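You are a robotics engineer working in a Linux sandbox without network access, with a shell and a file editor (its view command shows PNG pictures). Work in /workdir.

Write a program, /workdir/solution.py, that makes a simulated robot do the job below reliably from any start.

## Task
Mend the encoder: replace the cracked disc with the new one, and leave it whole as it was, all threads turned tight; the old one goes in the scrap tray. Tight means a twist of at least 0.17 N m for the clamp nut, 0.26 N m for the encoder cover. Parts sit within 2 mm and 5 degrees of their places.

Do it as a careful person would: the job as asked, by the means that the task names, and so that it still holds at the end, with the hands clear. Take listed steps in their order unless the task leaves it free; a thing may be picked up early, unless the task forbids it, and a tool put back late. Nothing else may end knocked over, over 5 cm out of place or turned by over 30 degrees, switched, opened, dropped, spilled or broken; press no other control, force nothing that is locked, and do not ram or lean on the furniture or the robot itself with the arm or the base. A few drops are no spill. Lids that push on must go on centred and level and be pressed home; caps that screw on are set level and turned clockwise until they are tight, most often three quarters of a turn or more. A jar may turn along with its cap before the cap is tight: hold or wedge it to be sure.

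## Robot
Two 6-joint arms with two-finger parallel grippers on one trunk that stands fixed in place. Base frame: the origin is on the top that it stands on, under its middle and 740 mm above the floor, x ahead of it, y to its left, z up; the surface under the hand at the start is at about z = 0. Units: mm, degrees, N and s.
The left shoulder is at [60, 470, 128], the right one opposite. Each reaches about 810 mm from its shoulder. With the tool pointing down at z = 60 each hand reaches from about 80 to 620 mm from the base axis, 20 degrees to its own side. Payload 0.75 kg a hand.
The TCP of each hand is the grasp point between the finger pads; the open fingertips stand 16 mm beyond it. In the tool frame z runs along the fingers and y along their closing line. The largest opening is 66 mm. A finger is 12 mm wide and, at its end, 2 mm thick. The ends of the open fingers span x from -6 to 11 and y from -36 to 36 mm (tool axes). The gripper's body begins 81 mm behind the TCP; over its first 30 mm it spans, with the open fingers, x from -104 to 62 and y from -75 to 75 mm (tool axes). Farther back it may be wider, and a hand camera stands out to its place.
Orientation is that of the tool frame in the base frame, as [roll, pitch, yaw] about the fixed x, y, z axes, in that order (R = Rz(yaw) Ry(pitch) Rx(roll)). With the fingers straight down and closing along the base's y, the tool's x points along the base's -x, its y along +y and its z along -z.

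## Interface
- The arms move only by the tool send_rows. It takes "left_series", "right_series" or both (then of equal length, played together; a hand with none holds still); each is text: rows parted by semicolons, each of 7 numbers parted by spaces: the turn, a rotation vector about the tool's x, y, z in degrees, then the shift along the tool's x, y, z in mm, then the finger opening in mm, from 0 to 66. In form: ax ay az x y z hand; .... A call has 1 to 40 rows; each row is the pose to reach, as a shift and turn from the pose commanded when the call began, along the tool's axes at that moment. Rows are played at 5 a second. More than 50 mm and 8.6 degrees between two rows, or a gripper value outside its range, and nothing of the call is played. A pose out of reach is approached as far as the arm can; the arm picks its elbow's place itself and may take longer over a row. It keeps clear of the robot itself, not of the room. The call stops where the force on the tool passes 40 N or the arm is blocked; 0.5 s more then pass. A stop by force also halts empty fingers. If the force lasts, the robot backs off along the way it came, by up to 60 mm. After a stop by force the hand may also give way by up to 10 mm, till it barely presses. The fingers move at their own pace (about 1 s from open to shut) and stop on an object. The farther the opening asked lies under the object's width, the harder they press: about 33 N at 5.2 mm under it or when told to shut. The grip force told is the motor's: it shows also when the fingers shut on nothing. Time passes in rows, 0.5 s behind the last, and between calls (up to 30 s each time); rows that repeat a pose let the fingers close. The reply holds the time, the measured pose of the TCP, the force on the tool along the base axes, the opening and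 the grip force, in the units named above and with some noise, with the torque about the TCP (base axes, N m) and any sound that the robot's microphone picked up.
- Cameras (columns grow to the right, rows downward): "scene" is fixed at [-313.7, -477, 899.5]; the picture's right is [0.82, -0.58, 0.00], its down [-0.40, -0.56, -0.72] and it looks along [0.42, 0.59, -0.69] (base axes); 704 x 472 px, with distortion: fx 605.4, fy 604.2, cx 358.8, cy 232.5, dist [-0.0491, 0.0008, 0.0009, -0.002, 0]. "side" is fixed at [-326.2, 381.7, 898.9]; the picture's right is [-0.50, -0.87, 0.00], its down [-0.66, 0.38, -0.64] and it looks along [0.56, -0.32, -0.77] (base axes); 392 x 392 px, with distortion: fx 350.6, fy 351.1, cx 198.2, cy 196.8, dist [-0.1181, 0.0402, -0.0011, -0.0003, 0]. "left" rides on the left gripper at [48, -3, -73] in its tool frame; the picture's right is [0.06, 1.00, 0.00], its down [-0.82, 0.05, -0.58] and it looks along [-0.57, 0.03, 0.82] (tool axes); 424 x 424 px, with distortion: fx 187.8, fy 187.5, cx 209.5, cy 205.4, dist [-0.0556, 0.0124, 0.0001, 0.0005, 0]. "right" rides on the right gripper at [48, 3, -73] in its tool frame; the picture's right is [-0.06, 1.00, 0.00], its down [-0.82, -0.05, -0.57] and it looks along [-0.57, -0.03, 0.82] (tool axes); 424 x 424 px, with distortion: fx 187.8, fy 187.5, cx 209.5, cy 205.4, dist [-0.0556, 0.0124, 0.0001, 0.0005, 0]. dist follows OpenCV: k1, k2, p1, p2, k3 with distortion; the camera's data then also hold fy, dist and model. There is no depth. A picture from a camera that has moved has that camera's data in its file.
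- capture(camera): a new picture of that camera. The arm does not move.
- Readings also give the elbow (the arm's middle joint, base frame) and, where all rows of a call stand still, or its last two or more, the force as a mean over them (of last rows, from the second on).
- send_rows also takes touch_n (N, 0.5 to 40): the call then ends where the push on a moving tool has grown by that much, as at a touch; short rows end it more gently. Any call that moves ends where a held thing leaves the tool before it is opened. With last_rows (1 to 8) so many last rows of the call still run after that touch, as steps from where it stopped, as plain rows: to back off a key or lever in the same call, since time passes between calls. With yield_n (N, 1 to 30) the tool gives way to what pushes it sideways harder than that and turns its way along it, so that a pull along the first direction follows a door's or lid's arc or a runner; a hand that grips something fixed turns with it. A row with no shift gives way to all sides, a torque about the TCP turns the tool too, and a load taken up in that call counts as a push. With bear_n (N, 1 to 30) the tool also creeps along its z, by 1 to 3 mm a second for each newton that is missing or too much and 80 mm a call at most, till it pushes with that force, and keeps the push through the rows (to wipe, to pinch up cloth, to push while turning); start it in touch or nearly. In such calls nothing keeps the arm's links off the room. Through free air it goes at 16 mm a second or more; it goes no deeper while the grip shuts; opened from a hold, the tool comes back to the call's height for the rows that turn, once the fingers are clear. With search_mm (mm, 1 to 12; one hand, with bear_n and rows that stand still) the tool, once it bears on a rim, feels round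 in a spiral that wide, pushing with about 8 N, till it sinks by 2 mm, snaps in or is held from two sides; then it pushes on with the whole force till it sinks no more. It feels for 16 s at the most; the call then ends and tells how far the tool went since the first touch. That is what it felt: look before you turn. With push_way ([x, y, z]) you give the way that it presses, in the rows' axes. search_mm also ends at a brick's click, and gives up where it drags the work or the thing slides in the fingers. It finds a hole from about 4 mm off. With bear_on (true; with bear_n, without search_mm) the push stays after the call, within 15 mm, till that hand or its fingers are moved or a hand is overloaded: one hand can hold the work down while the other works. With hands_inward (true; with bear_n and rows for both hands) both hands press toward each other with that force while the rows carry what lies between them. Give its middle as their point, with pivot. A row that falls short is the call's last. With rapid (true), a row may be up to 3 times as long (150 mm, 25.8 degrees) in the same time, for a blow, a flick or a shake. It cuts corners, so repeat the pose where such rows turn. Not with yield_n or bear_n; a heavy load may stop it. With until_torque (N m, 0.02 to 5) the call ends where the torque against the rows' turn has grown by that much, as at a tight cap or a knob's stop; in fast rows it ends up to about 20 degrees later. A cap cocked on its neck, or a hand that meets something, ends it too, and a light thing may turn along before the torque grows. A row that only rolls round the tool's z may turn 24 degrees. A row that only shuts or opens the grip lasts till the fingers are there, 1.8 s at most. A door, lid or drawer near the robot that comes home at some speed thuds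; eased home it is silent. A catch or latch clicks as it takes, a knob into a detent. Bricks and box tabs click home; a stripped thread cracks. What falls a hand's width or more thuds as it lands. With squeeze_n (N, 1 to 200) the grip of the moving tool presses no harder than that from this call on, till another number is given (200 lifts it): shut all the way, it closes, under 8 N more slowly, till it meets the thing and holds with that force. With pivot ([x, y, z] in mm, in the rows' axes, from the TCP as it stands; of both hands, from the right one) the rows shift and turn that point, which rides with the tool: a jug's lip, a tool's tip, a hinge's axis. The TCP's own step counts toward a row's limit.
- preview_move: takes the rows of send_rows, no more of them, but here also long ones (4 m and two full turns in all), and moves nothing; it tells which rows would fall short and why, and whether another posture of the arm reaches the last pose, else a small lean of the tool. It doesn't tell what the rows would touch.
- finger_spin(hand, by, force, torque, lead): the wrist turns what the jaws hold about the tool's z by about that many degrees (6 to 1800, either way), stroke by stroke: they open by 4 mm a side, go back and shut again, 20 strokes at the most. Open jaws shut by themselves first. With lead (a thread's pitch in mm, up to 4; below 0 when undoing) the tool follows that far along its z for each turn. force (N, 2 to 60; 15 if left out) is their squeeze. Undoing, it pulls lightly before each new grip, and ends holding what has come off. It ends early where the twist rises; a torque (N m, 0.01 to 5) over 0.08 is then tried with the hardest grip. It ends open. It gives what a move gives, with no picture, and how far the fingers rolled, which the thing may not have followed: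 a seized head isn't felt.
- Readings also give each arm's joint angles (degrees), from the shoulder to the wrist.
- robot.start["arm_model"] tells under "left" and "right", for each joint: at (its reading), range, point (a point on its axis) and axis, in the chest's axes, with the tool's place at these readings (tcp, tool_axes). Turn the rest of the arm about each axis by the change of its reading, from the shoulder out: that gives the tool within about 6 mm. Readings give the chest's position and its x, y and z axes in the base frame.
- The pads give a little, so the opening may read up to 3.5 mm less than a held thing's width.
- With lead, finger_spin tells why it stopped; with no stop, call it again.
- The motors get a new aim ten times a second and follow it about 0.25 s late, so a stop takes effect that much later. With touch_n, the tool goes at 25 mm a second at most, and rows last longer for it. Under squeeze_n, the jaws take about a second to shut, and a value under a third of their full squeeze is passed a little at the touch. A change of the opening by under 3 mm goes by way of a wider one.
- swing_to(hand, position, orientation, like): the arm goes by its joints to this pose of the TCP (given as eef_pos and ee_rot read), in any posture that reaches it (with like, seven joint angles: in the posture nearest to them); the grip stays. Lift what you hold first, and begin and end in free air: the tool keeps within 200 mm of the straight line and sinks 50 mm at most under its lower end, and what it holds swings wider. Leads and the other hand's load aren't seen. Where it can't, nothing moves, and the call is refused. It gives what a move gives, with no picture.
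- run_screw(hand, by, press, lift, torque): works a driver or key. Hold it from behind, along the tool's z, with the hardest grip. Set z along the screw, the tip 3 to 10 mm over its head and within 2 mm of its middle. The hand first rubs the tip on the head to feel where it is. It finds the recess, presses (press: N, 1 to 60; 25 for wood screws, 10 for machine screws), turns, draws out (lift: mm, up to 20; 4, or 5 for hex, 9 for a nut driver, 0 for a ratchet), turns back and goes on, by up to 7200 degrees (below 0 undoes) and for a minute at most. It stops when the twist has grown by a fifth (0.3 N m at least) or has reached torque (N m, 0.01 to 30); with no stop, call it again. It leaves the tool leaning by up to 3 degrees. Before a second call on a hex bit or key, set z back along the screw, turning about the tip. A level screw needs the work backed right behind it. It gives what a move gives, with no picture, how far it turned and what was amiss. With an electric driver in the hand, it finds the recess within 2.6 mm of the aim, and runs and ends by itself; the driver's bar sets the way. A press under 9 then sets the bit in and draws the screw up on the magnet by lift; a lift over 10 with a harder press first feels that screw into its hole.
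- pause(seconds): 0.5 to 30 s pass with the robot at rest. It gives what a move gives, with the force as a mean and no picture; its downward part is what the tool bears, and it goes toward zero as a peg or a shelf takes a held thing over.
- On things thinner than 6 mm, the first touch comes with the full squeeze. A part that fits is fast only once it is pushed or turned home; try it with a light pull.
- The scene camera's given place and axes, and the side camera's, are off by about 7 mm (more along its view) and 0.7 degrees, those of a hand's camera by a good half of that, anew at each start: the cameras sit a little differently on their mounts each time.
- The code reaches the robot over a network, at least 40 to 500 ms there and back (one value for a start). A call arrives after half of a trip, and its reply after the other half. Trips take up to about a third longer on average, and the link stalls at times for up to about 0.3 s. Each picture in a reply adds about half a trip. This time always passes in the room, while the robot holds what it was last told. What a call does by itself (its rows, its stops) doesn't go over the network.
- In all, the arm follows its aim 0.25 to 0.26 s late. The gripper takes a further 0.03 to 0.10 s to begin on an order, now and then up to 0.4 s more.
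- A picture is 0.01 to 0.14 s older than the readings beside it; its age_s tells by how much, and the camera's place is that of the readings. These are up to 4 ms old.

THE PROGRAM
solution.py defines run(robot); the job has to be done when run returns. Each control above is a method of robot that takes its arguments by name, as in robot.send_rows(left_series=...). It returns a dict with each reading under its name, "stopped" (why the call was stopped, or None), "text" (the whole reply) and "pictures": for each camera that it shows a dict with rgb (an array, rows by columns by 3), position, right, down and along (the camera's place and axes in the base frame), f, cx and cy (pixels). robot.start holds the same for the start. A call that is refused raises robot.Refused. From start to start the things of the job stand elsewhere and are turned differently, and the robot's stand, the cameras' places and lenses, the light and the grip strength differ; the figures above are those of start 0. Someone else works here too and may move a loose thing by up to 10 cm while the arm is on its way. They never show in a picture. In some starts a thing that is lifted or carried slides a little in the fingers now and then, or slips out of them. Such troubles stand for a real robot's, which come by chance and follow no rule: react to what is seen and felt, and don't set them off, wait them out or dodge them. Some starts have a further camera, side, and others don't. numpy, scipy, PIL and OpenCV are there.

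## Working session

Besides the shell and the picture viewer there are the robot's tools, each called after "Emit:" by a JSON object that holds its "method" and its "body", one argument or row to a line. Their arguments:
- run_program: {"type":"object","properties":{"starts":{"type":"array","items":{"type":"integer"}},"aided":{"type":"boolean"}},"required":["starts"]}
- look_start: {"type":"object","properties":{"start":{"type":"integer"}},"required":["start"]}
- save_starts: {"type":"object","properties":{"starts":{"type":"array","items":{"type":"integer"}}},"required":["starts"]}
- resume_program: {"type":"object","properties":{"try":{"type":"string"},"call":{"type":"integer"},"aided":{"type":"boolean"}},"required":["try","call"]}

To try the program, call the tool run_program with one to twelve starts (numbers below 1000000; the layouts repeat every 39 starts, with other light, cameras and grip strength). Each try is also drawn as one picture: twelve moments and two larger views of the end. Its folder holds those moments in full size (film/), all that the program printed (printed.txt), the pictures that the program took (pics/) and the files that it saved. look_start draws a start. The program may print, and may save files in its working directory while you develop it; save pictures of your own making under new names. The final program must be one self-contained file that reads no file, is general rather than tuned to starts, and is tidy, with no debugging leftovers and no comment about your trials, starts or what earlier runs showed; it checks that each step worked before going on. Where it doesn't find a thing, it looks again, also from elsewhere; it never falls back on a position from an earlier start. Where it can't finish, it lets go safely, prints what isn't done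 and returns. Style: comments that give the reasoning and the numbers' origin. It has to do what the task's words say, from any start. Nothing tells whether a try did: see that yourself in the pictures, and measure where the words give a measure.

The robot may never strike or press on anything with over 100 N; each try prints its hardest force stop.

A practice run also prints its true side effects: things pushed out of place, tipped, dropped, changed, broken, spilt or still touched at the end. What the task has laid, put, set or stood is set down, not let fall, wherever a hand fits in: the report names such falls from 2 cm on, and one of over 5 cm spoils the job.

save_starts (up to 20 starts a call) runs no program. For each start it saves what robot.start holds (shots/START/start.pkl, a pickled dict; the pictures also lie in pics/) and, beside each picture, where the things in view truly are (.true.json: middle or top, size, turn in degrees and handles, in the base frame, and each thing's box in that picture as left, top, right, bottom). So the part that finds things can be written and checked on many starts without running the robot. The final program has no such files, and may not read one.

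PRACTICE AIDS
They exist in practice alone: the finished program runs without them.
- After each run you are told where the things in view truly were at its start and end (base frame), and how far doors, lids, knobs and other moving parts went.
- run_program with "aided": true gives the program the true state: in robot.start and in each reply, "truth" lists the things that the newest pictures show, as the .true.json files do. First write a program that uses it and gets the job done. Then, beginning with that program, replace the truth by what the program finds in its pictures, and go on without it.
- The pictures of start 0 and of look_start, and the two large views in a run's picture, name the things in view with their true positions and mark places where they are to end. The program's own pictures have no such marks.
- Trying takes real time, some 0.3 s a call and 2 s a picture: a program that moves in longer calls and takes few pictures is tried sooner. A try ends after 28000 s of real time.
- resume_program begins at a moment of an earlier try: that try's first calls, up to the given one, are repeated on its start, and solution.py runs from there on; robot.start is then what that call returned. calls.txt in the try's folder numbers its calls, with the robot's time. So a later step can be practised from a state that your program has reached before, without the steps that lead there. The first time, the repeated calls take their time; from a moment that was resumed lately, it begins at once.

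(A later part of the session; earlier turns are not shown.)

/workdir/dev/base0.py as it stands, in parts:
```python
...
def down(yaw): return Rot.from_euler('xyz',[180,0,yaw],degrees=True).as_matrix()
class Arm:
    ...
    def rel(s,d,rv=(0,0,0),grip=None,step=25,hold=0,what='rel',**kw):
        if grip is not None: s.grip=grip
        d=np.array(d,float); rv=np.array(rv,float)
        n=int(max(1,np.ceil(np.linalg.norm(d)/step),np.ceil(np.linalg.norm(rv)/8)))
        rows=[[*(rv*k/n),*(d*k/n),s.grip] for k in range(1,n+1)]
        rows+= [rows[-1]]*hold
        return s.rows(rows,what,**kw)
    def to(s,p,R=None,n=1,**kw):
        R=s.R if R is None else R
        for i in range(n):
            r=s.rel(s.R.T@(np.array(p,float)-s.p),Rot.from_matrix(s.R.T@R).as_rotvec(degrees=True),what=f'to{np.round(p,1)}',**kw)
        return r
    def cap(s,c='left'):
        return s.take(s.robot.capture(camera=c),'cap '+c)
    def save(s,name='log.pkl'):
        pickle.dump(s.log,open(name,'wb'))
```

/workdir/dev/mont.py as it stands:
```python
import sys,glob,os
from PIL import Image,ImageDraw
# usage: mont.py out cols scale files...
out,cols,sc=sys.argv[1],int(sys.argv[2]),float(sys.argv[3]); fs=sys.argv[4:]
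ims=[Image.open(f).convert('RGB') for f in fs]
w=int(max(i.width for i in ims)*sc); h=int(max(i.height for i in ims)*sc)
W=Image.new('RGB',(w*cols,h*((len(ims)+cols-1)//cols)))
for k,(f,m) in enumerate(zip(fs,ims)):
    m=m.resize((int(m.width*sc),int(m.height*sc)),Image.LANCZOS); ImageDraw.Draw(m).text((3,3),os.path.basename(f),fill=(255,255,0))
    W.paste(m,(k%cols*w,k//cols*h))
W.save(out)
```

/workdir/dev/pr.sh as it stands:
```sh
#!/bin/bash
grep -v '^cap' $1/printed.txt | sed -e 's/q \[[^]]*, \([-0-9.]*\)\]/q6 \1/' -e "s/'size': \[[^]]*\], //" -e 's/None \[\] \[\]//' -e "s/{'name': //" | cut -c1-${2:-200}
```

Emit:
{"method": "resume_program", "body": {
  "try": "runs/008_start0",
  "call": 163,
  "aided": true
}}

```text
start 0: the program ran to its end; ended at 487 s after 57 calls; force stops 0; side effects: encoder worn is still touched; picture: runs/009_start0/film.png
truly, at the start (base frame, mm): new disc middle [169.0, 338.0, 8.0], turned -102.0 degrees; encoder cover middle [175.0, 140.0, 82.0], turned -90.0 degrees; encoder scrap top [215.0, -90.0, 4.0], turned -90.0 degrees; leaflet middle [388.0, 174.0, 133.0], turned -88.0 degrees; disc carrier middle [102.0, 316.0, 11.0], turned -82.0 degrees; card tray left back ear middle [234.0, -558.0, 2.0], turned to 0.0 degrees (shut 90.0, open 0.0); card tray left inner wall middle [145.0, -488.0, 2.0], turned to 0.0 degrees (shut 90.0, open 0.0); card tray left wall top middle [145.0, -520.0, 2.0], turned to 0.0 degrees (shut 90.0, open 0.0); leaflet middle [474.0, -680.0, 133.0], turned -90.0 degrees; card tray left outer wall middle [145.0, -552.0, 2.0], turned to 0.0 degrees (shut 90.0, open 0.0); card tray back wall middle [236.0, -680.0, 2.0], turned to 0.0 degrees (shut 90.0, open 0.0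); card tray middle [145.0, -680.0, 2.0], turned -90.0 degrees; blue impeller middle [50.0, -320.0, 23.0], turned -79.0 degrees; red impeller middle [320.0, -770.0, 23.0], turned -90.0 degrees
truly, at the end (base frame, mm): new disc middle [169.0, 338.0, 8.0], turned -102.0 degrees; clamp nut middle [66.0, 220.0, 10.0], turned -103.0 degrees; encoder cover middle [224.0, 252.0, 28.0], turned 175.0 degrees; cracked disc middle [173.0, 143.0, 117.0], turned -90.0 degrees; encoder scrap top [215.0, -90.0, 4.0], turned -90.0 degrees; leaflet middle [388.0, 174.0, 133.0], turned -88.0 degrees; disc carrier middle [102.0, 316.0, 11.0], turned -82.0 degrees; scrap tray middle [215.0, -90.0, 12.0], turned -90.0 degrees; card tray left back ear middle [234.0, -558.0, 2.0], turned to 0.0 degrees (shut 90.0, open 0.0); card tray left inner wall middle [145.0, -488.0, 2.0], turned to 0.0 degrees (shut 90.0, open 0.0); card tray left wall top middle [145.0, -520.0, 2.0], turned to 0.0 degrees (shut 90.0, open 0.0); leaflet middle [474.0, -680.0, 133.0], turned -90.0 degrees; card tray left outer wall middle [145.0, -552.0, 2.0], turned to 0.0 degrees (shut 90.0, open 0.0); card tray back wall middle [236.0, -680.0, 2.0], turned to 0.0 degrees (shut 90.0, open 0.0); card tray middle [145.0, -680.0, 2.0], turned -90.0 degrees; blue impeller middle [50.0, -320.0, 23.0], turned -79.0 degrees
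truly, parts that move: card tray left back ear turns from 90 (shut) to 0 (open) degrees: 0 at the start, 0 to 0 on the way, 0 at the end; card tray left inner wall turns from 90 (shut) to 0 (open) degrees: 0 at the start, 0 to 0 on the way, 0 at the end; card tray left wall top turns from 90 (shut) to 0 (open) degrees: 0 at the start, 0 to 0 on the way, 0 at the end; card tray left outer wall turns from 90 (shut) to 0 (open) degrees: 0 at the start, 0 to 0 on the way, 0 at the end; card tray back wall turns from 90 (shut) to 0 (open) degrees: 0 at the start, 0 to 0 on the way, 0 at the end
 t 476.7 [180.0, 139.4, 98.8] [179.8, 0.2, 110.1] F [1.2, 0.1, 1.7] M [-0.1, 0.0, -0.05] w 40.5 0.1 q [70.2, 3.7, 0.0, 111.0, -0.3, 65.3, 0.3] None [] []
cap left t None None None F None M None w None None q None None ['taken'] ['left']
to[177.5 139.5  89. ] t 478.1 [177.0, 139.8, 89.5] [-180.0, -0.1, 110.0] F [0.7, -0.4, 1.6] M [0.04, -0.05, 0.03] w 40.5 0.1 q [70.5, 4.3, 0.0, 112.1, 0.0, 63.7, 0.4] None [] []
to[177.5 139.5  89. ] t 479.1 [176.6, 140.4, 88.1] [-179.9, -0.1, 109.9] F [-0.8, -0.3, 1.5] M [0.09, -0.01, 0.05] w 40.5 0.0 q [70.5, 4.3, 0.0, 112.4, 0.1, 63.5, 0.3] None [] []
cap left t None None None F None M None w None None q None None ['taken'] ['left']
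rel t 481.6 [176.7, 140.5, 87.5] [-179.9, 0.0, 109.9] F [0.2, -1.4, 5.3] M [0.1, -0.05, 0.0] w 20.7 33.5 q [70.5, 4.3, 0.0, 112.5, 0.1, 63.2, 0.3] None [] []
cap left t None None None F None M None w None None q None None ['taken'] ['left']
rel t 483.2 [176.8, 140.8, 90.2] [-180.0, -0.5, 109.9] F [1.5, -3.4, -5.0] M [-0.17, -0.09, -0.01] w 20.7 33.0 q [70.4, 4.3, 0.0, 111.9, 0.0, 64.3, 0.3] None [] []
cap left t None None None F None M None w None None q None None ['taken'] ['left']
    {'name': 'clamp nut', 'centre': [66.0, 220.0, 10.0], 'size': [25.0, 25.0, 19.0], 'yaw': -103.0, 'tilt': 0, 'foot_top_z': [0.0, 19.0]}
    {'name': 'cracked disc', 'centre': [175.0, 140.0, 79.0], 'size': [60.0, 60.0, 16.0], 'yaw': -90.0, 'tilt': 1, 'foot_top_z': [70.0, 88.0]}
rel t 484.8 [176.9, 141.1, 107.5] [180.0, -1.0, 109.9] F [0.5, -4.0, -4.1] M [-0.15, -0.09, 0.0] w 20.7 33.0 q [70.4, 3.3, 0.0, 109.6, 0.0, 68.2, 0.3] None [] []
cap left t None None None F None M None w None None q None None ['taken'] ['left']
    {'name': 'clamp nut', 'centre': [66.0, 220.0, 10.0], 'size': [25.0, 25.0, 19.0], 'yaw': -103.0, 'tilt': 0, 'foot_top_z': [0.0, 19.0]}
    {'name': 'cracked disc', 'centre': [175.0, 140.0, 96.0], 'size': [60.0, 60.0, 16.0], 'yaw': -90.0, 'tilt': 1, 'foot_top_z': [87.0, 105.0]}
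rel t 486.5 [175.5, 144.0, 127.6] [-179.9, -1.6, 109.9] F [0.1, 0.8, -2.6] M [-0.05, -0.05, 0.04] w 20.7 33.1 q [70.4, 1.7, 0.0, 107.5, 0.1, 72.4, 0.3] None [] []
cap left t None None None F None M None w None None q None None ['taken'] ['left']
    {'name': 'clamp nut', 'centre': [66.0, 220.0, 10.0], 'size': [25.0, 25.0, 19.0], 'yaw': -103.0, 'tilt': 0, 'foot_top_z': [0.0, 19.0]}
    {'name': 'cracked disc', 'centre': [173.0, 143.0, 116.0], 'size': [60.0, 60.0, 16.0], 'yaw': -90.0, 'tilt': 2, 'foot_top_z': [107.0, 126.0]}
```

```bash
cd /workdir; dev/pr.sh runs/009_start0 | grep -v cracked | head -36; python3 dev/mont.py /tmp/a.png 4 1.15 $(ls runs/009_start0/pics/*_left.png | tail -16)
```

```text
start t 415.3 [175.5, 141.3, 103.2] [-179.2, 0.6, -9.6] F [0.3, -3.4, -0.9] M [0.01, 0.01, 0.05] w 35.7 0.0 q6 -119.1 
to[177.  139.5 110. ] t 416.8 [175.6, 142.4, 106.9] [-179.3, 0.4, -10.1] F [-0.5, -1.4, -2.2] M [-0.07, -0.05, -0.01] w 39.9 0.0 q6 -119.6 
to[177.  139.5 110. ] t 417.8 [177.1, 139.4, 110.2] [-179.8, -0.1, -10.5] F [0.3, -1.8, -2.1] M [0.01, 0.06, -0.04] w 39.9 0.1 q6 -119.9 
rel t 420.1 [177.0, 139.7, 110.5] [-179.8, 0.1, -10.5] F [-1.1, 1.8, 0.4] M [0.0, -0.07, 0.06] w 24.0 32.8 q6 -120.1 
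rel t 421.5 [177.0, 139.8, 110.7] [-179.8, 0.2, -10.6] F [0.1, -1.3, -15.3] M [-0.1, -0.07, 0.05] w 24.0 33.3 q6 -120.2 
    'clamp nut', 'centre': [175.0, 140.0, 100.0], 'yaw': 18.0, 'tilt': 0, 'foot_top_z': [91.0, 110.0]}
rel t 423.1 [177.0, 139.7, 110.7] [-179.8, 0.2, -10.6] F [-1.1, 2.1, -0.7] M [0.18, -0.02, 0.05] w 23.7 32.9 q6 -120.2 
turn t 424.4 [177.1, 139.7, 110.5] [-179.8, 0.0, 29.0] F [-1.0, 1.1, -1.0] M [-0.08, -0.04, -0.04] w 23.7 32.5 q6 -80.6 
turn t 427.2 [177.6, 140.2, 111.0] [179.9, 0.3, -131.2] F [-1.1, 1.0, 0.1] M [-0.2, -0.27, -0.1] w 23.7 33.3 q6 119.3 
    'clamp nut', 'centre': [175.0, 140.0, 101.0], 'yaw': -102.0, 'tilt': 0, 'foot_top_z': [91.0, 110.0]}
rel t 429.2 [178.2, 138.6, 111.5] [-179.6, 0.0, -130.5] F [1.5, -2.0, -1.5] M [0.06, 0.0, -0.06] w 35.7 0.1 q6 119.9 
back t 432.5 [177.9, 138.6, 112.3] [179.7, -0.1, -9.7] F [0.9, -2.0, -2.0] M [0.03, -0.05, 0.05] w 35.7 0.0 q6 -119.2 
rel t 434.3 [178.0, 139.7, 112.4] [180.0, -0.1, -10.4] F [1.4, -2.3, -0.1] M [-0.01, 0.02, 0.0] w 23.4 33.4 q6 -120.0 
rel t 435.7 [178.0, 139.7, 112.5] [180.0, -0.1, -10.4] F [2.3, -4.9, -19.1] M [-0.11, -0.12, 0.06] w 23.4 32.9 q6 -120.0 
    'clamp nut', 'centre': [175.0, 140.0, 101.0], 'yaw': -103.0, 'tilt': 0, 'foot_top_z': [91.0, 110.0]}
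rel t 437.3 [177.9, 139.7, 112.5] [180.0, -0.1, -10.4] F [1.3, -2.6, -0.9] M [0.35, -0.01, 0.04] w 23.4 32.7 q6 -120.0 
turn t 438.6 [178.1, 139.7, 112.6] [179.9, -0.1, 29.3] F [0.6, -2.4, 0.2] M [-0.03, 0.04, -0.05] w 23.4 33.8 q6 -80.3 
turn t 441.5 [177.3, 139.3, 113.7] [-179.8, 0.1, -131.2] F [-0.4, 0.6, 0.0] M [0.11, 0.02, -0.04] w 23.4 32.7 q6 119.4 
    'clamp nut', 'centre': [175.0, 140.0, 102.0], 'yaw': 136.0, 'tilt': 3, 'foot_top_z': [92.0, 112.0]}
rel t 443.5 [177.5, 138.9, 114.0] [-179.8, 0.0, -130.7] F [-0.6, 1.7, -2.0] M [-0.07, 0.01, -0.07] w 35.4 0.0 q6 119.9 
back t 446.7 [177.8, 137.6, 114.6] [179.5, -0.3, -9.9] F [-0.2, -0.4, -1.5] M [-0.02, 0.03, 0.05] w 35.4 0.1 q6 -119.4 
rel t 448.7 [177.9, 139.5, 114.6] [179.9, 0.0, -10.1] F [-2.1, 3.8, -0.1] M [-0.07, 0.01, 0.05] w 23.4 33.1 q6 -119.8 
rel t 450.1 [178.1, 139.6, 118.6] [-179.7, 0.2, -10.2] F [1.3, 0.5, -4.0] M [-0.09, 0.01, 0.08] w 23.4 32.5 q6 -119.8 
    'clamp nut', 'centre': [175.0, 140.0, 105.0], 'yaw': 135.0, 'tilt': 1, 'foot_top_z': [95.0, 115.0]}
rel t 451.6 [177.9, 139.7, 134.1] [-179.7, 0.1, -10.2] F [0.1, 0.5, -3.6] M [-0.04, 0.02, 0.04] w 23.4 32.9 q6 -119.8 
    'clamp nut', 'centre': [175.0, 140.0, 121.0], 'yaw': 135.0, 'tilt': 1, 'foot_top_z': [111.0, 131.0]}
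rel t 453.1 [178.0, 139.6, 158.0] [-179.7, 0.2, -10.2] F [0.0, -1.0, -2.6] M [-0.07, 0.0, 0.02] w 23.4 32.9 q6 -119.8 
    'clamp nut', 'centre': [175.0, 140.0, 145.0], 'yaw': 135.0, 'tilt': 1, 'foot_top_z': [135.0, 155.0]}
to[178.  139.6 158. ] t 457.5 [178.7, 138.1, 163.0] [179.9, 0.9, 109.4] F [0.7, -4.0, -0.2] M [-0.02, -0.02, -0.03] w 23.4 32.8 q6 -0.3 
to[ 70 220 150] t 459.9 [71.3, 214.8, 150.4] [179.8, 0.7, 110.4] F [0.0, -3.0, 0.5] M [0.05, -0.04, -0.1] w 23.4 33.3 q6 18.2 
to[ 70 220  45] t 461.8 [69.9, 222.8, 49.8] [-180.0, 0.6, 110.1] F [0.3, -0.3, 2.5] M [0.01, 0.06, -0.03] w 23.4 33.1 q6 18.0 
rel t 465.3 [68.4, 219.6, 22.9] [-179.9, 0.7, 110.2] F [0.2, 0.1, 1.6] M [-0.07, -0.05, -0.02] w 23.4 32.9 q6 18.5 stopped in row 10 (left hand): the force on the tool changed by as much as was asked;
    'clamp nut', 'centre': [66.0, 220.0, 10.0], 'yaw': -103.0, 'tilt': 1, 'foot_top_z': [0.0, 19.0]}
rel t 467.3 [68.3, 220.4, 23.1] [-180.0, 0.6, 110.2] F [0.8, -0.6, -0.7] M [-0.05, 0.0, -0.06] w 40.5 0.1 q6 18.5 
to[ 70 220  60] t 468.5 [69.8, 223.9, 55.3] [179.7, -0.7, 110.1] F [-0.1, -0.9, -2.9] M [-0.02, -0.04, 0.03] w 40.5 0.0 q6 17.8 
    'clamp nut', 'centre': [66.0, 220.0, 10.0], 'yaw': -103.0, 'tilt': 0, 'foot_top_z': [0.0, 19.0]}
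```

View /tmp/a.png

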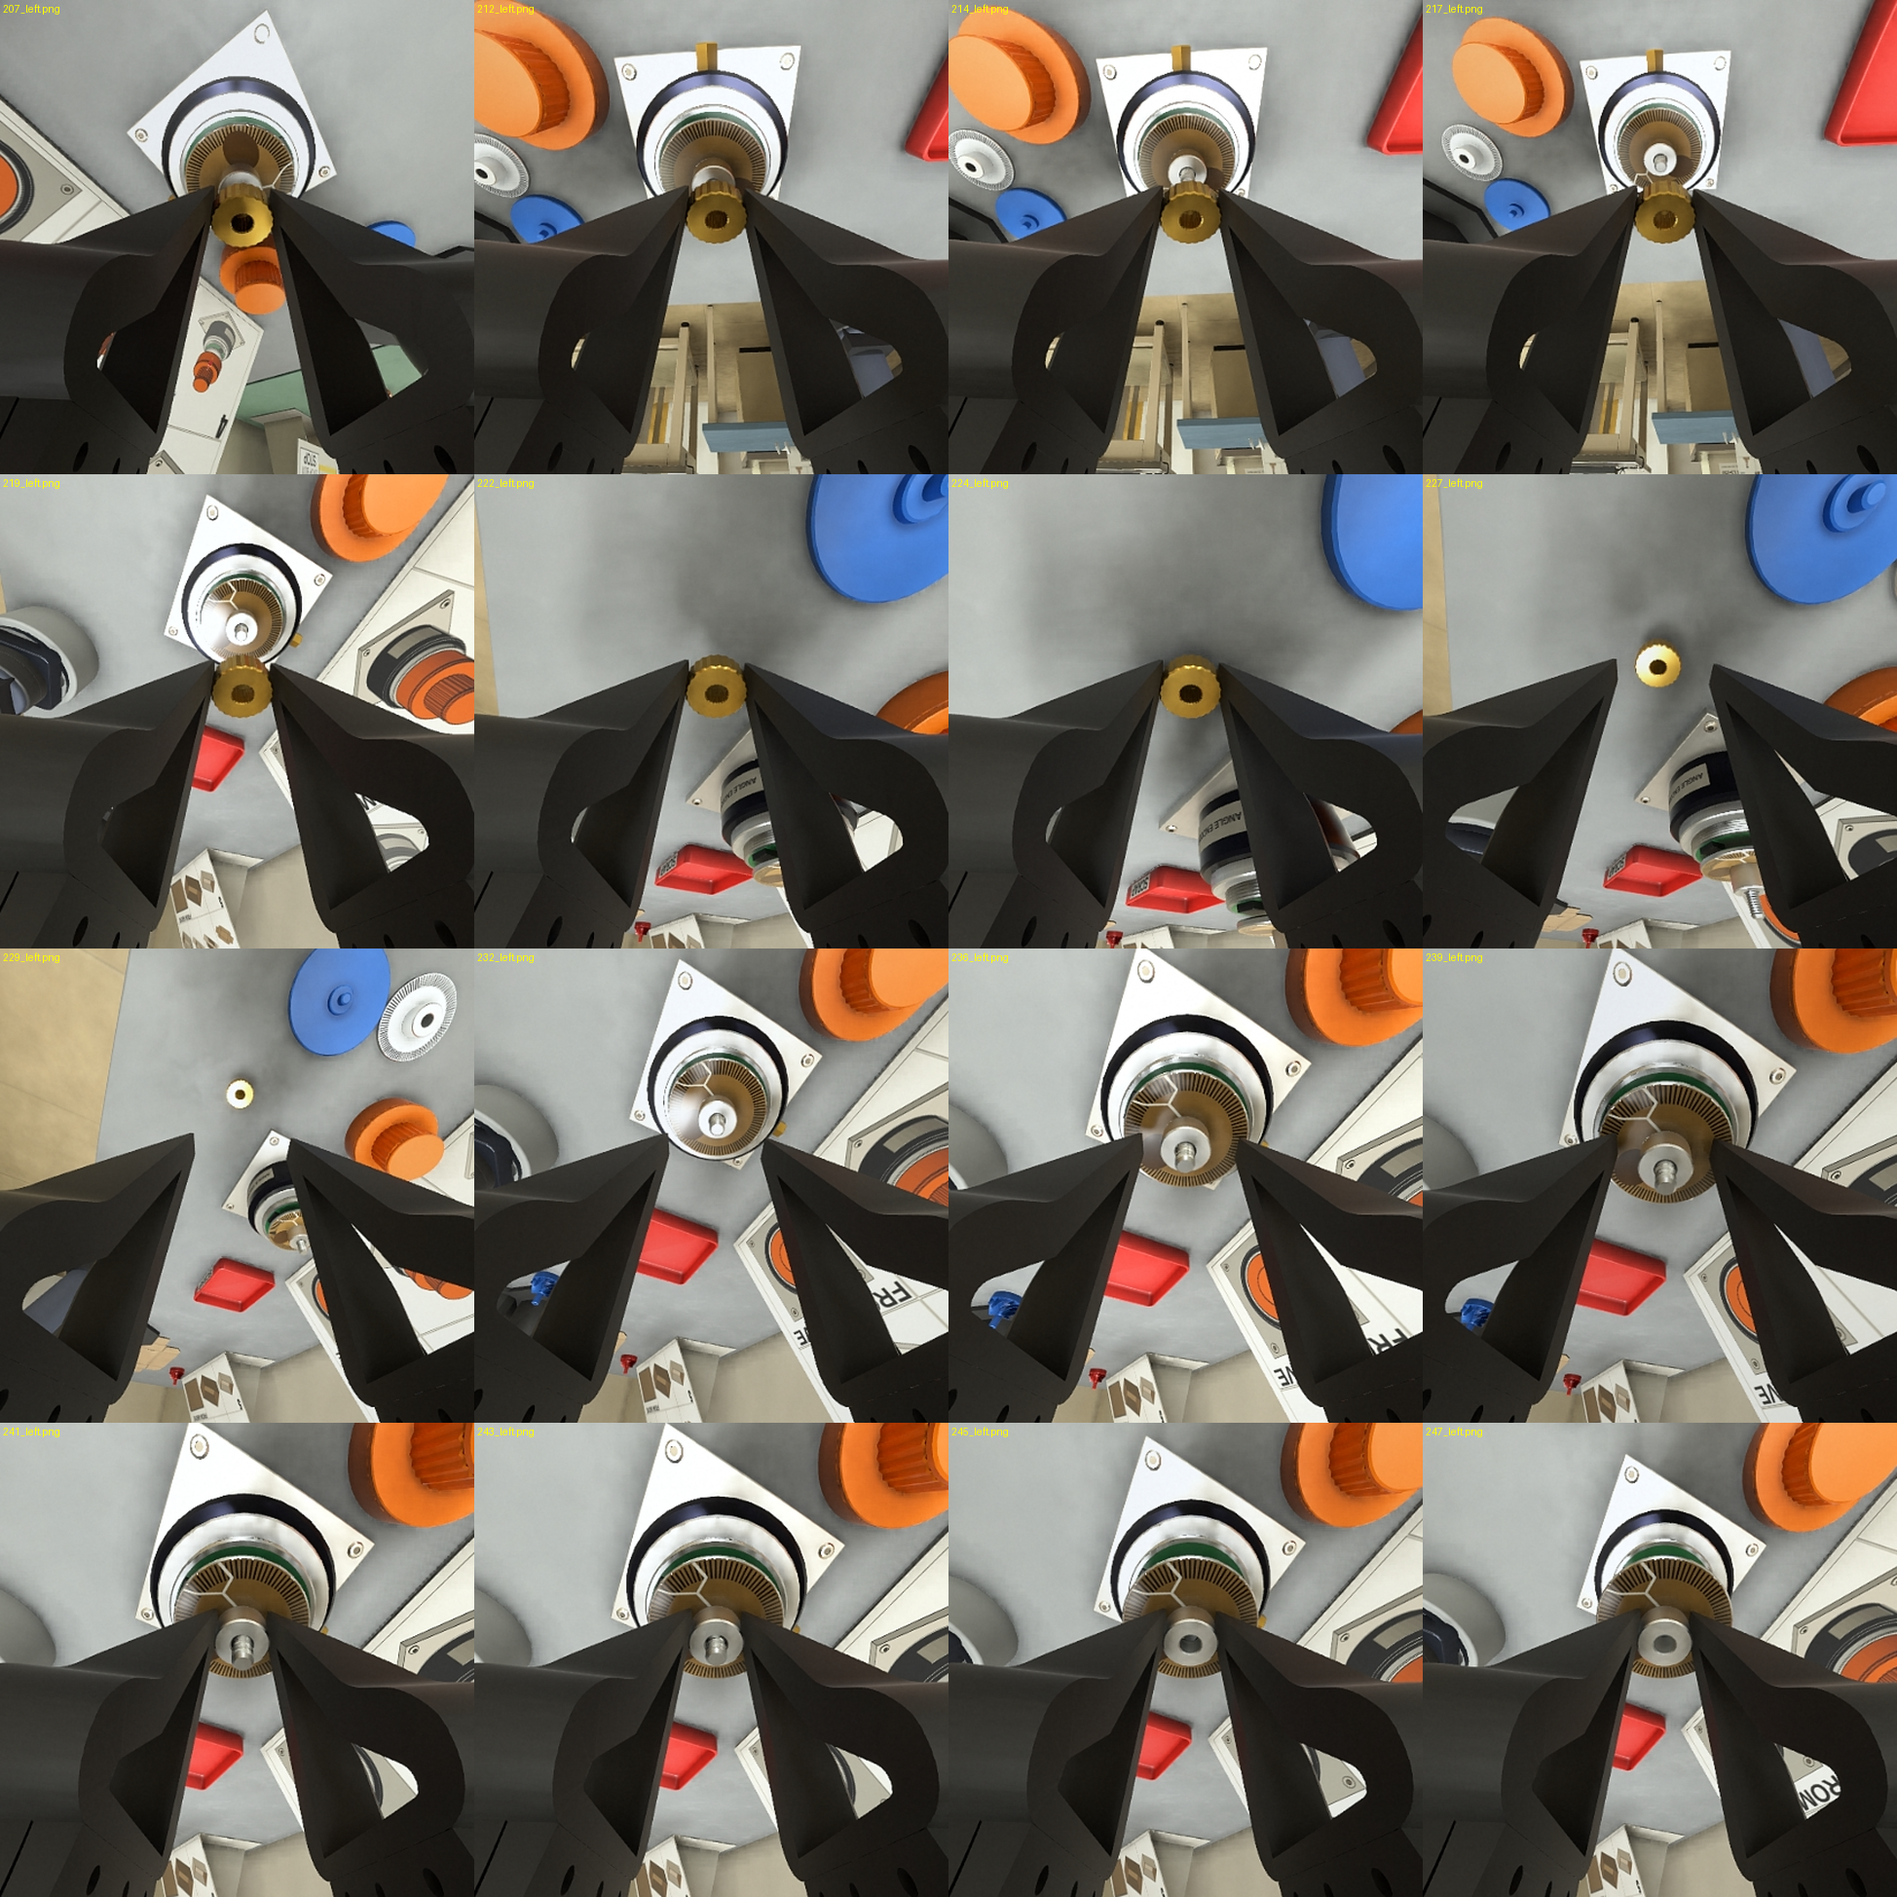

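```bash
cd /workdir; tail -1 runs/009_start0/calls.txt; cat > dev/e6.py <<'E'
def run(robot):
    a=Arm(robot)
    def tr(*n):
        for k in n: print('   ',a.truth[k])
    try:
        a.grip=0
        R=down(110)
        a.to([177,140,150],R)
        a.to([210,-70,150],R); a.cap()
        a.to([210,-70,50],R,n=2); a.cap()
        a.rel([0,0,36],step=3,touch_n=8); a.cap(); tr('cracked disc')
        a.rel([0,0,0],grip=40,hold=2)
        a.to([210,-70,150],R); a.cap(); tr('cracked disc')
        a.to([177,140,150],R,n=2); a.cap()
        a.to([177,140,115],R,n=2); a.cap()
        a.to([150,215,150],R,n=1)
        a.to([140,250,90],R,n=2); a.cap()
        a.to([140,250,150],R,n=1)
        n=np.array(a.truth['new disc']['centre'])+[3,0,0]
        a.to([n[0],n[1],150],R,n=1); a.cap()
        a.to([n[0],n[1],80],R,n=2); a.cap()
        a.to([n[0],n[1],40],R,n=2); a.cap()
        a.to([n[0],n[1],21],R,n=2); a.cap()
        a.rel([0,0,0],grip=0,hold=3); a.cap()
        a.to([n[0],n[1],150],R,n=1); a.cap(); tr('new disc')
        a.to([177,140,150],R,n=2); a.cap(); tr('new disc')
        a.to([177,140,125],R,n=3); a.cap(); tr('new disc')
    finally:
        a.save()
E
cat dev/base0.py dev/e6.py > solution.py
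```

```text
220 486.8 s capture
```

Emit:
{"method": "resume_program", "body": {
  "try": "runs/009_start0",
  "call": 220,
  "aided": true
}}

```text
start 0: the program ran to its end; ended at 538 s after 44 calls; force stops 0; side effects: encoder disc is still touched; picture: runs/010_start0/film.png
truly, at the start (base frame, mm): new disc middle [169.0, 338.0, 8.0], turned -102.0 degrees; encoder cover middle [175.0, 140.0, 82.0], turned -90.0 degrees; encoder scrap top [215.0, -90.0, 4.0], turned -90.0 degrees; leaflet middle [388.0, 174.0, 133.0], turned -88.0 degrees; disc carrier middle [102.0, 316.0, 11.0], turned -82.0 degrees; card tray left back ear middle [234.0, -558.0, 2.0], turned to 0.0 degrees (shut 90.0, open 0.0); card tray left inner wall middle [145.0, -488.0, 2.0], turned to 0.0 degrees (shut 90.0, open 0.0); card tray left wall top middle [145.0, -520.0, 2.0], turned to 0.0 degrees (shut 90.0, open 0.0); leaflet middle [474.0, -680.0, 133.0], turned -90.0 degrees; card tray left outer wall middle [145.0, -552.0, 2.0], turned to 0.0 degrees (shut 90.0, open 0.0); card tray back wall middle [236.0, -680.0, 2.0], turned to 0.0 degrees (shut 90.0, open 0.0); card tray middle [145.0, -680.0, 2.0], turned -90.0 degrees; blue impeller middle [50.0, -320.0, 23.0], turned -79.0 degrees; red impeller middle [320.0, -770.0, 23.0], turned -90.0 degrees
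truly, at the end (base frame, mm): new disc middle [174.0, 142.0, 112.0], turned -102.0 degrees; clamp nut middle [66.0, 220.0, 10.0], turned -103.0 degrees; encoder cover middle [224.0, 252.0, 28.0], turned 175.0 degrees; cracked disc middle [209.0, -71.0, 12.0], turned -90.0 degrees; encoder scrap top [215.0, -90.0, 4.0], turned -90.0 degrees; leaflet middle [388.0, 174.0, 133.0], turned -88.0 degrees; disc carrier middle [102.0, 316.0, 11.0], turned -82.0 degrees; scrap tray middle [215.0, -90.0, 12.0], turned -90.0 degrees; card tray left back ear middle [234.0, -558.0, 2.0], turned to 0.0 degrees (shut 90.0, open 0.0); card tray left inner wall middle [145.0, -488.0, 2.0], turned to 0.0 degrees (shut 90.0, open 0.0); card tray left wall top middle [145.0, -520.0, 2.0], turned to 0.0 degrees (shut 90.0, open 0.0); leaflet middle [474.0, -680.0, 133.0], turned -90.0 degrees; card tray left outer wall middle [145.0, -552.0, 2.0], turned to 0.0 degrees (shut 90.0, open 0.0); card tray back wall middle [236.0, -680.0, 2.0], turned to 0.0 degrees (shut 90.0, open 0.0); card tray middle [145.0, -680.0, 2.0], turned -90.0 degrees; blue impeller middle [50.0, -320.0, 23.0], turned -79.0 degrees
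truly, parts that move: card tray left back ear turns from 90 (shut) to 0 (open) degrees: 0 at the start, 0 to 0 on the way, 0 at the end; card tray left inner wall turns from 90 (shut) to 0 (open) degrees: 0 at the start, 0 to 0 on the way, 0 at the end; card tray left wall top turns from 90 (shut) to 0 (open) degrees: 0 at the start, 0 to 0 on the way, 0 at the end; card tray left outer wall turns from 90 (shut) to 0 (open) degrees: 0 at the start, 0 to 0 on the way, 0 at the end; card tray back wall turns from 90 (shut) to 0 (open) degrees: 0 at the start, 0 to 0 on the way, 0 at the end
 []
cap left t None None None F None M None w None None q None None ['taken'] ['left']
to[172. 338.  21.] t 523.7 [173.0, 337.7, 24.0] [-180.0, 0.0, 110.0] F [1.3, -0.1, 1.9] M [0.06, 0.02, -0.02] w 39.9 0.1 q [49.5, -19.3, 0.0, 153.0, 0.0, 46.4, -20.5] None [] []
to[172. 338.  21.] t 524.7 [172.9, 336.7, 21.0] [180.0, 0.0, 110.1] F [1.2, 0.4, 2.5] M [0.05, 0.03, -0.06] w 39.9 0.0 q [49.7, -18.5, 0.0, 153.1, 0.0, 45.5, -20.3] None [] []
cap left t None None None F None M None w None None q None None ['taken'] ['left']
rel t 527.2 [172.6, 337.0, 20.6] [-179.9, -0.1, 110.1] F [2.0, 0.7, 4.7] M [-0.02, 0.01, 0.01] w 20.7 33.3 q [49.7, -18.5, 0.0, 153.2, 0.0, 45.5, -20.2] None [] []
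cap left t None None None F None M None w None None q None None ['taken'] ['left']
to[172. 338. 150.] t 529.6 [168.8, 339.2, 143.3] [-179.5, -1.4, 110.1] F [1.6, 0.3, -2.5] M [-0.02, 0.0, -0.03] w 20.7 33.2 q [50.3, -33.7, 0.0, 136.8, 0.0, 78.5, -19.7] None [] []
cap left t None None None F None M None w None None q None None ['taken'] ['left']
    {'name': 'new disc', 'centre': [164.0, 340.0, 131.0], 'size': [60.0, 60.0, 16.0], 'yaw': -102.0, 'tilt': 1, 'foot_top_z': [122.0, 140.0]}
to[177 140 150] t 532.4 [176.8, 141.6, 152.2] [179.5, 0.3, 109.8] F [-0.2, 4.6, -1.9] M [-0.04, -0.03, -0.11] w 20.7 33.2 q [70.8, -0.4, 0.0, 105.2, -0.6, 74.9, 0.6] None [] []
to[177 140 150] t 533.5 [175.9, 138.9, 150.4] [179.9, 0.0, 110.0] F [-1.3, 4.4, -2.1] M [0.0, -0.04, -0.08] w 20.7 32.8 q [70.8, 0.3, 0.0, 104.7, -0.1, 75.1, 0.7] None [] []
cap left t None None None F None M None w None None q None None ['taken'] ['left']
    {'name': 'new disc', 'centre': [173.0, 140.0, 138.0], 'size': [60.0, 60.0, 16.0], 'yaw': -102.0, 'tilt': 0, 'foot_top_z': [129.0, 146.0]}
to[177 140 125] t 535.1 [176.9, 136.2, 130.7] [179.9, 0.8, 110.0] F [0.2, -0.2, 2.1] M [0.07, -0.03, -0.01] w 20.7 32.6 q [70.8, 1.4, 0.0, 107.3, -0.1, 70.6, 0.7] None [] []
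to[177 140 125] t 536.1 [176.9, 140.0, 125.5] [180.0, 0.1, 109.9] F [-1.0, -1.4, 1.6] M [0.04, -0.01, 0.04] w 20.7 32.9 q [70.5, 1.5, 0.0, 108.2, 0.0, 70.3, 0.3] None [] []
to[177 140 125] t 537.1 [177.3, 140.3, 124.8] [-179.9, -0.1, 109.9] F [-0.6, -0.8, 1.0] M [0.03, -0.03, 0.09] w 20.7 32.8 q [70.4, 1.6, 0.0, 108.2, 0.1, 70.3, 0.2] None [] []
cap left t None None None F None M None w None None q None None ['taken'] ['left']
    {'name': 'new disc', 'centre': [174.0, 142.0, 112.0], 'size': [60.0, 60.0, 16.0], 'yaw': -102.0, 'tilt': 1, 'foot_top_z': [104.0, 121.0]}
```

```bash
cd /workdir; python3 dev/mont.py /tmp/a.png 4 1.1 $(ls runs/010_start0/pics/*_left.png | tail -15); tail -1 runs/010_start0/calls.txt;  python3 dev/mont.py /tmp/b.png 2 2.2 $(ls runs/010_start0/pics/*_left.png | tail -15 | sed -n '6,7p')
```

```text
264 537.4 s capture
```

View /tmp/a.png

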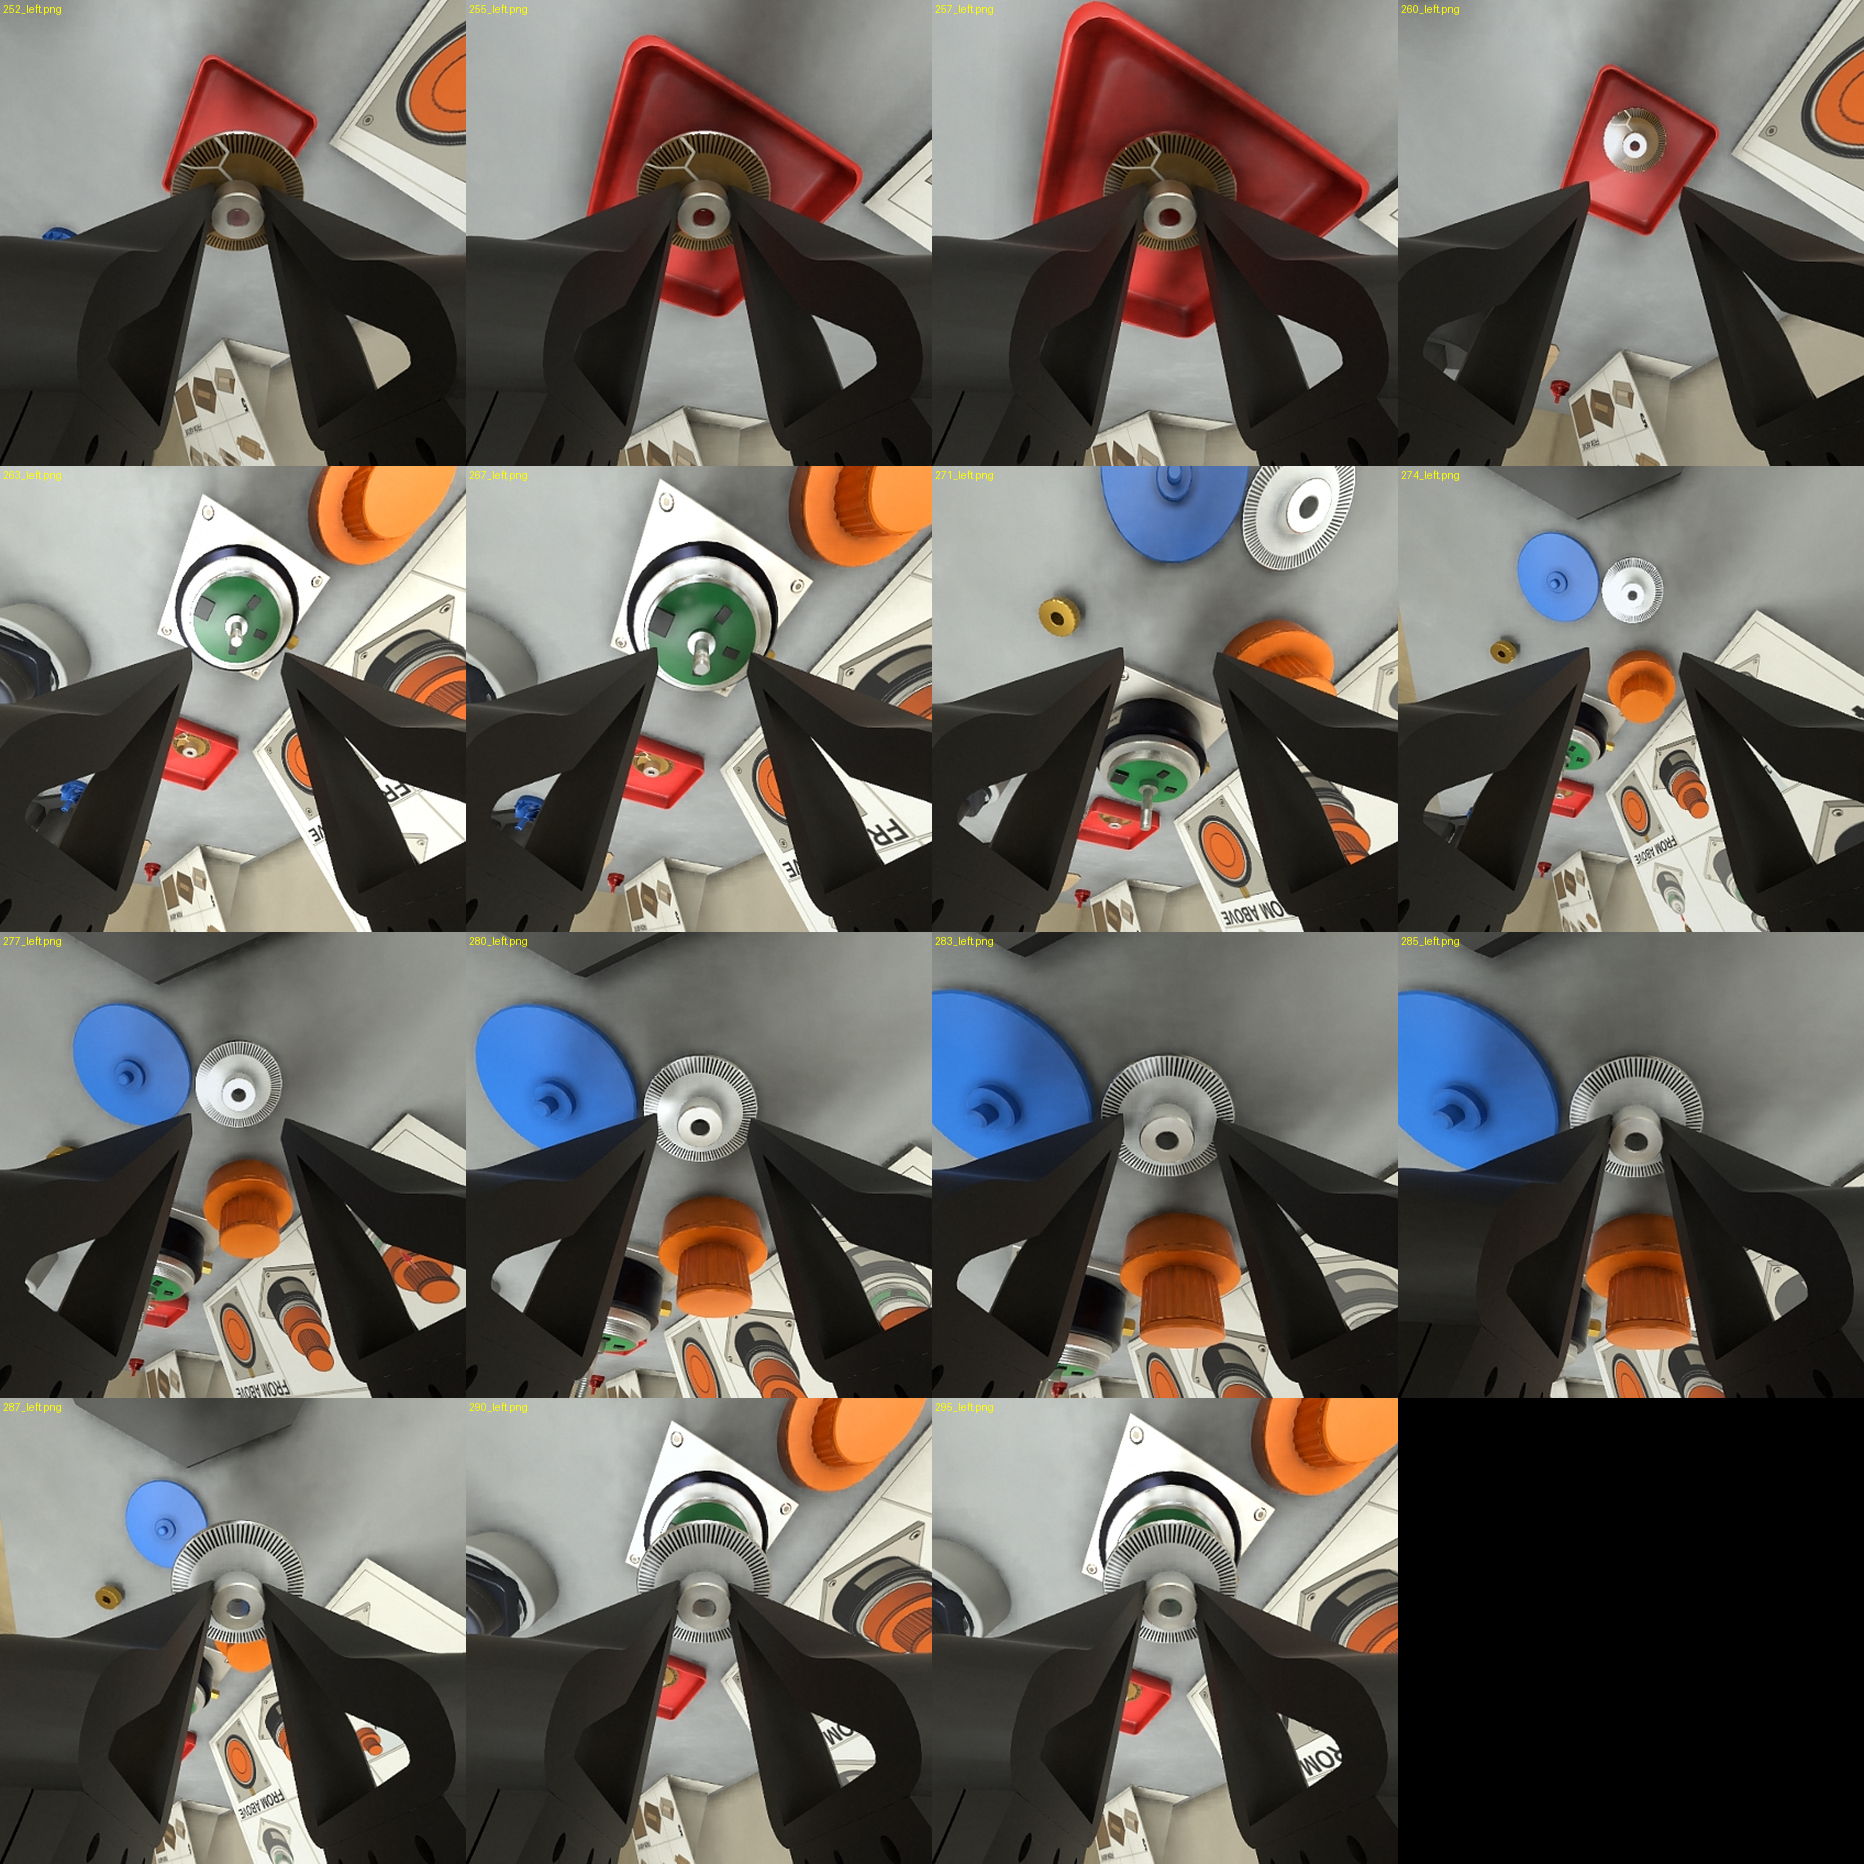

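View /tmp/b.png

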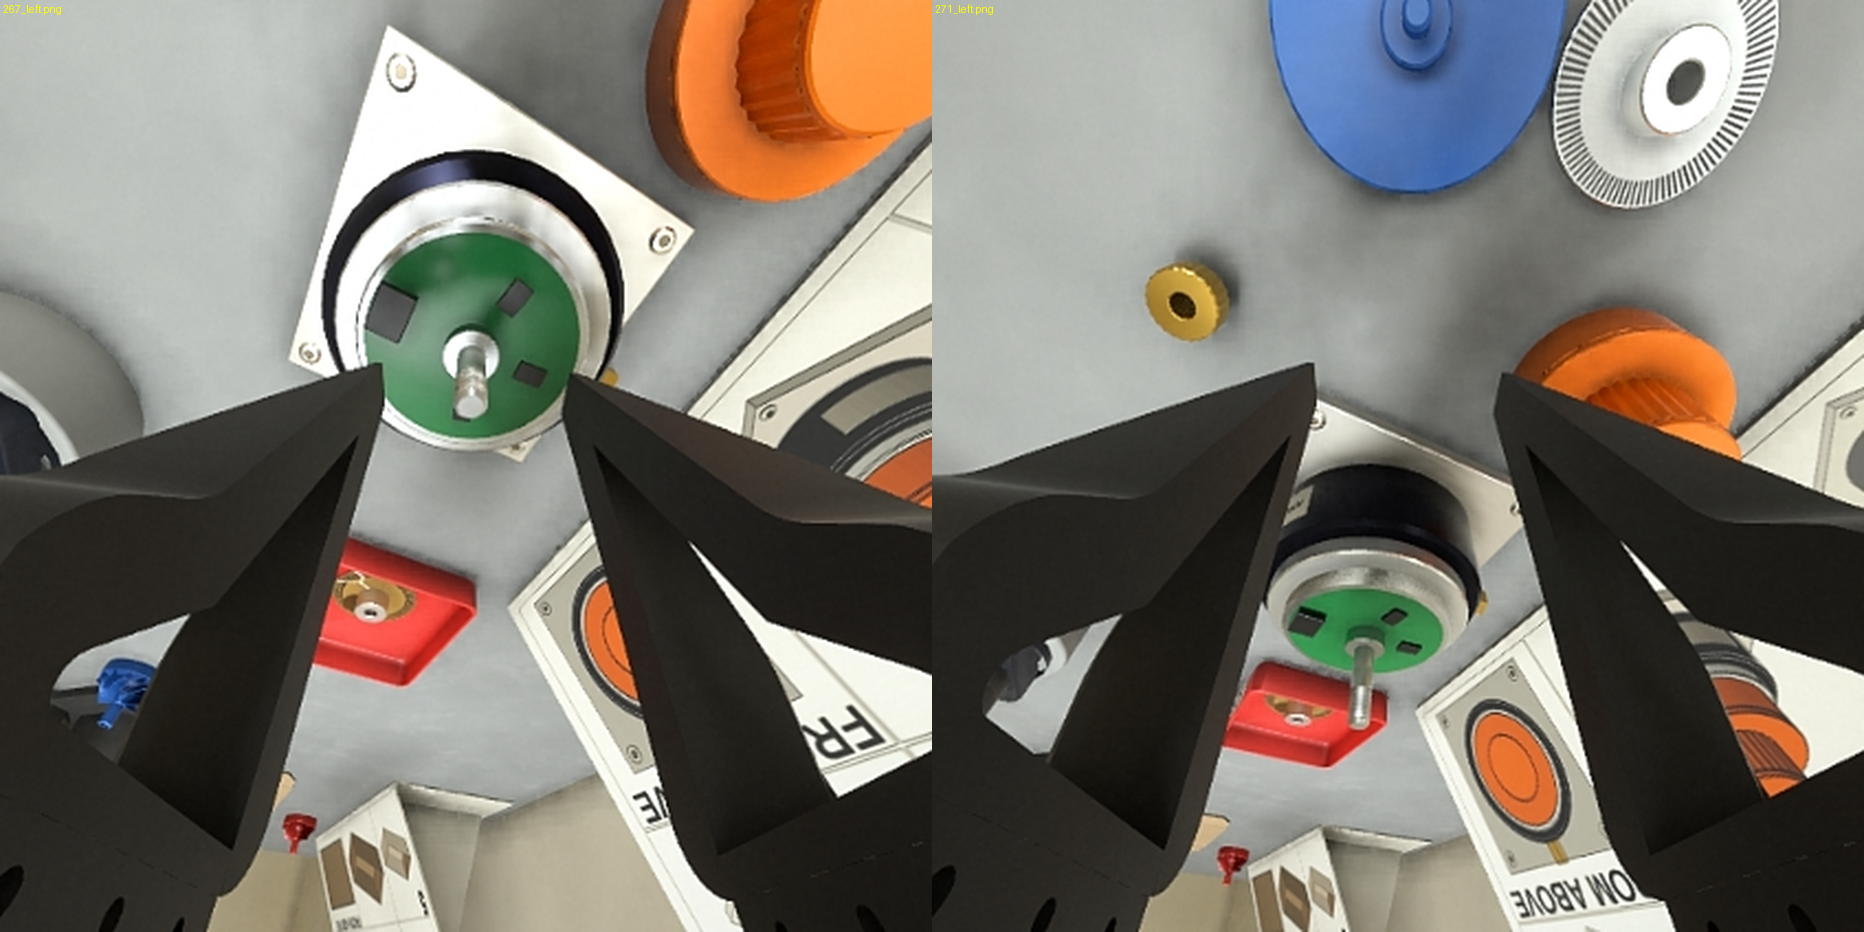

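```bash
cd /workdir; cat > dev/e7.py <<'E'
def run(robot):
    a=Arm(robot)
    def tr(*n):
        for k in n: print('   ',a.truth[k])
    try:
        a.grip=0
        R=down(110)
        for k in range(5):
            r=a.rel([0,0,9],step=3,touch_n=8); a.cap(); tr('new disc')
            if r['stopped']: break
        if a.p[2]>95:
            a.rows([[0,0,0,0,0,0,0]]*3,'search',bear_n=8,search_mm=4); a.cap(); tr('new disc')
        a.rel([0,0,0],grip=40,hold=2)
        a.rel([0,0,-60]); a.cap(); tr('new disc')
        n=np.array(a.truth['clamp nut']['centre'])+[2.5,0,0]
        a.to([n[0],n[1],150],R,n=1)
        a.to([n[0],n[1],50],R,n=2)
        a.to([n[0],n[1],22],R,n=2); a.cap()
        a.rel([0,0,0],grip=0,hold=3); a.cap()
        a.to([n[0],n[1],150],R,n=1)
        a.to([177.5,139.5,150],R,n=1)
        a.rows([[0,0,-20*i,0,0,0,0] for i in range(1,7)],'back')
        a.to([177.5,139.5,128],down(230),n=3); a.cap(); tr('clamp nut')
        for k in range(3):
            r=a.rel([0,0,9],step=3,touch_n=8); a.cap(); tr('clamp nut')
            if r['stopped']: break
        a.rel([0,0,3],hold=1)
        for k in range(11):
            rows=[[0,0,20*i,0,0,i*20/360*1.25,0] for i in range(1,13)]
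            r=a.rows(rows,'turn',until_torque=0.15); a.cap(); tr('clamp nut')
            if r['stopped'] and k>2: break
            n=int(round((120-a.r['left_joint angles'][6])/20))
            a.rel([0,0,0],grip=36,hold=2)
            a.rows([[0,0,-20*i,0,0,0,36] for i in range(1,n+1)],'back')
            a.rel([0,0,0],grip=0,hold=3)
    finally:
        a.save()
E
cat dev/base0.py dev/e7.py > solution.py
```

```text
(no output)
```

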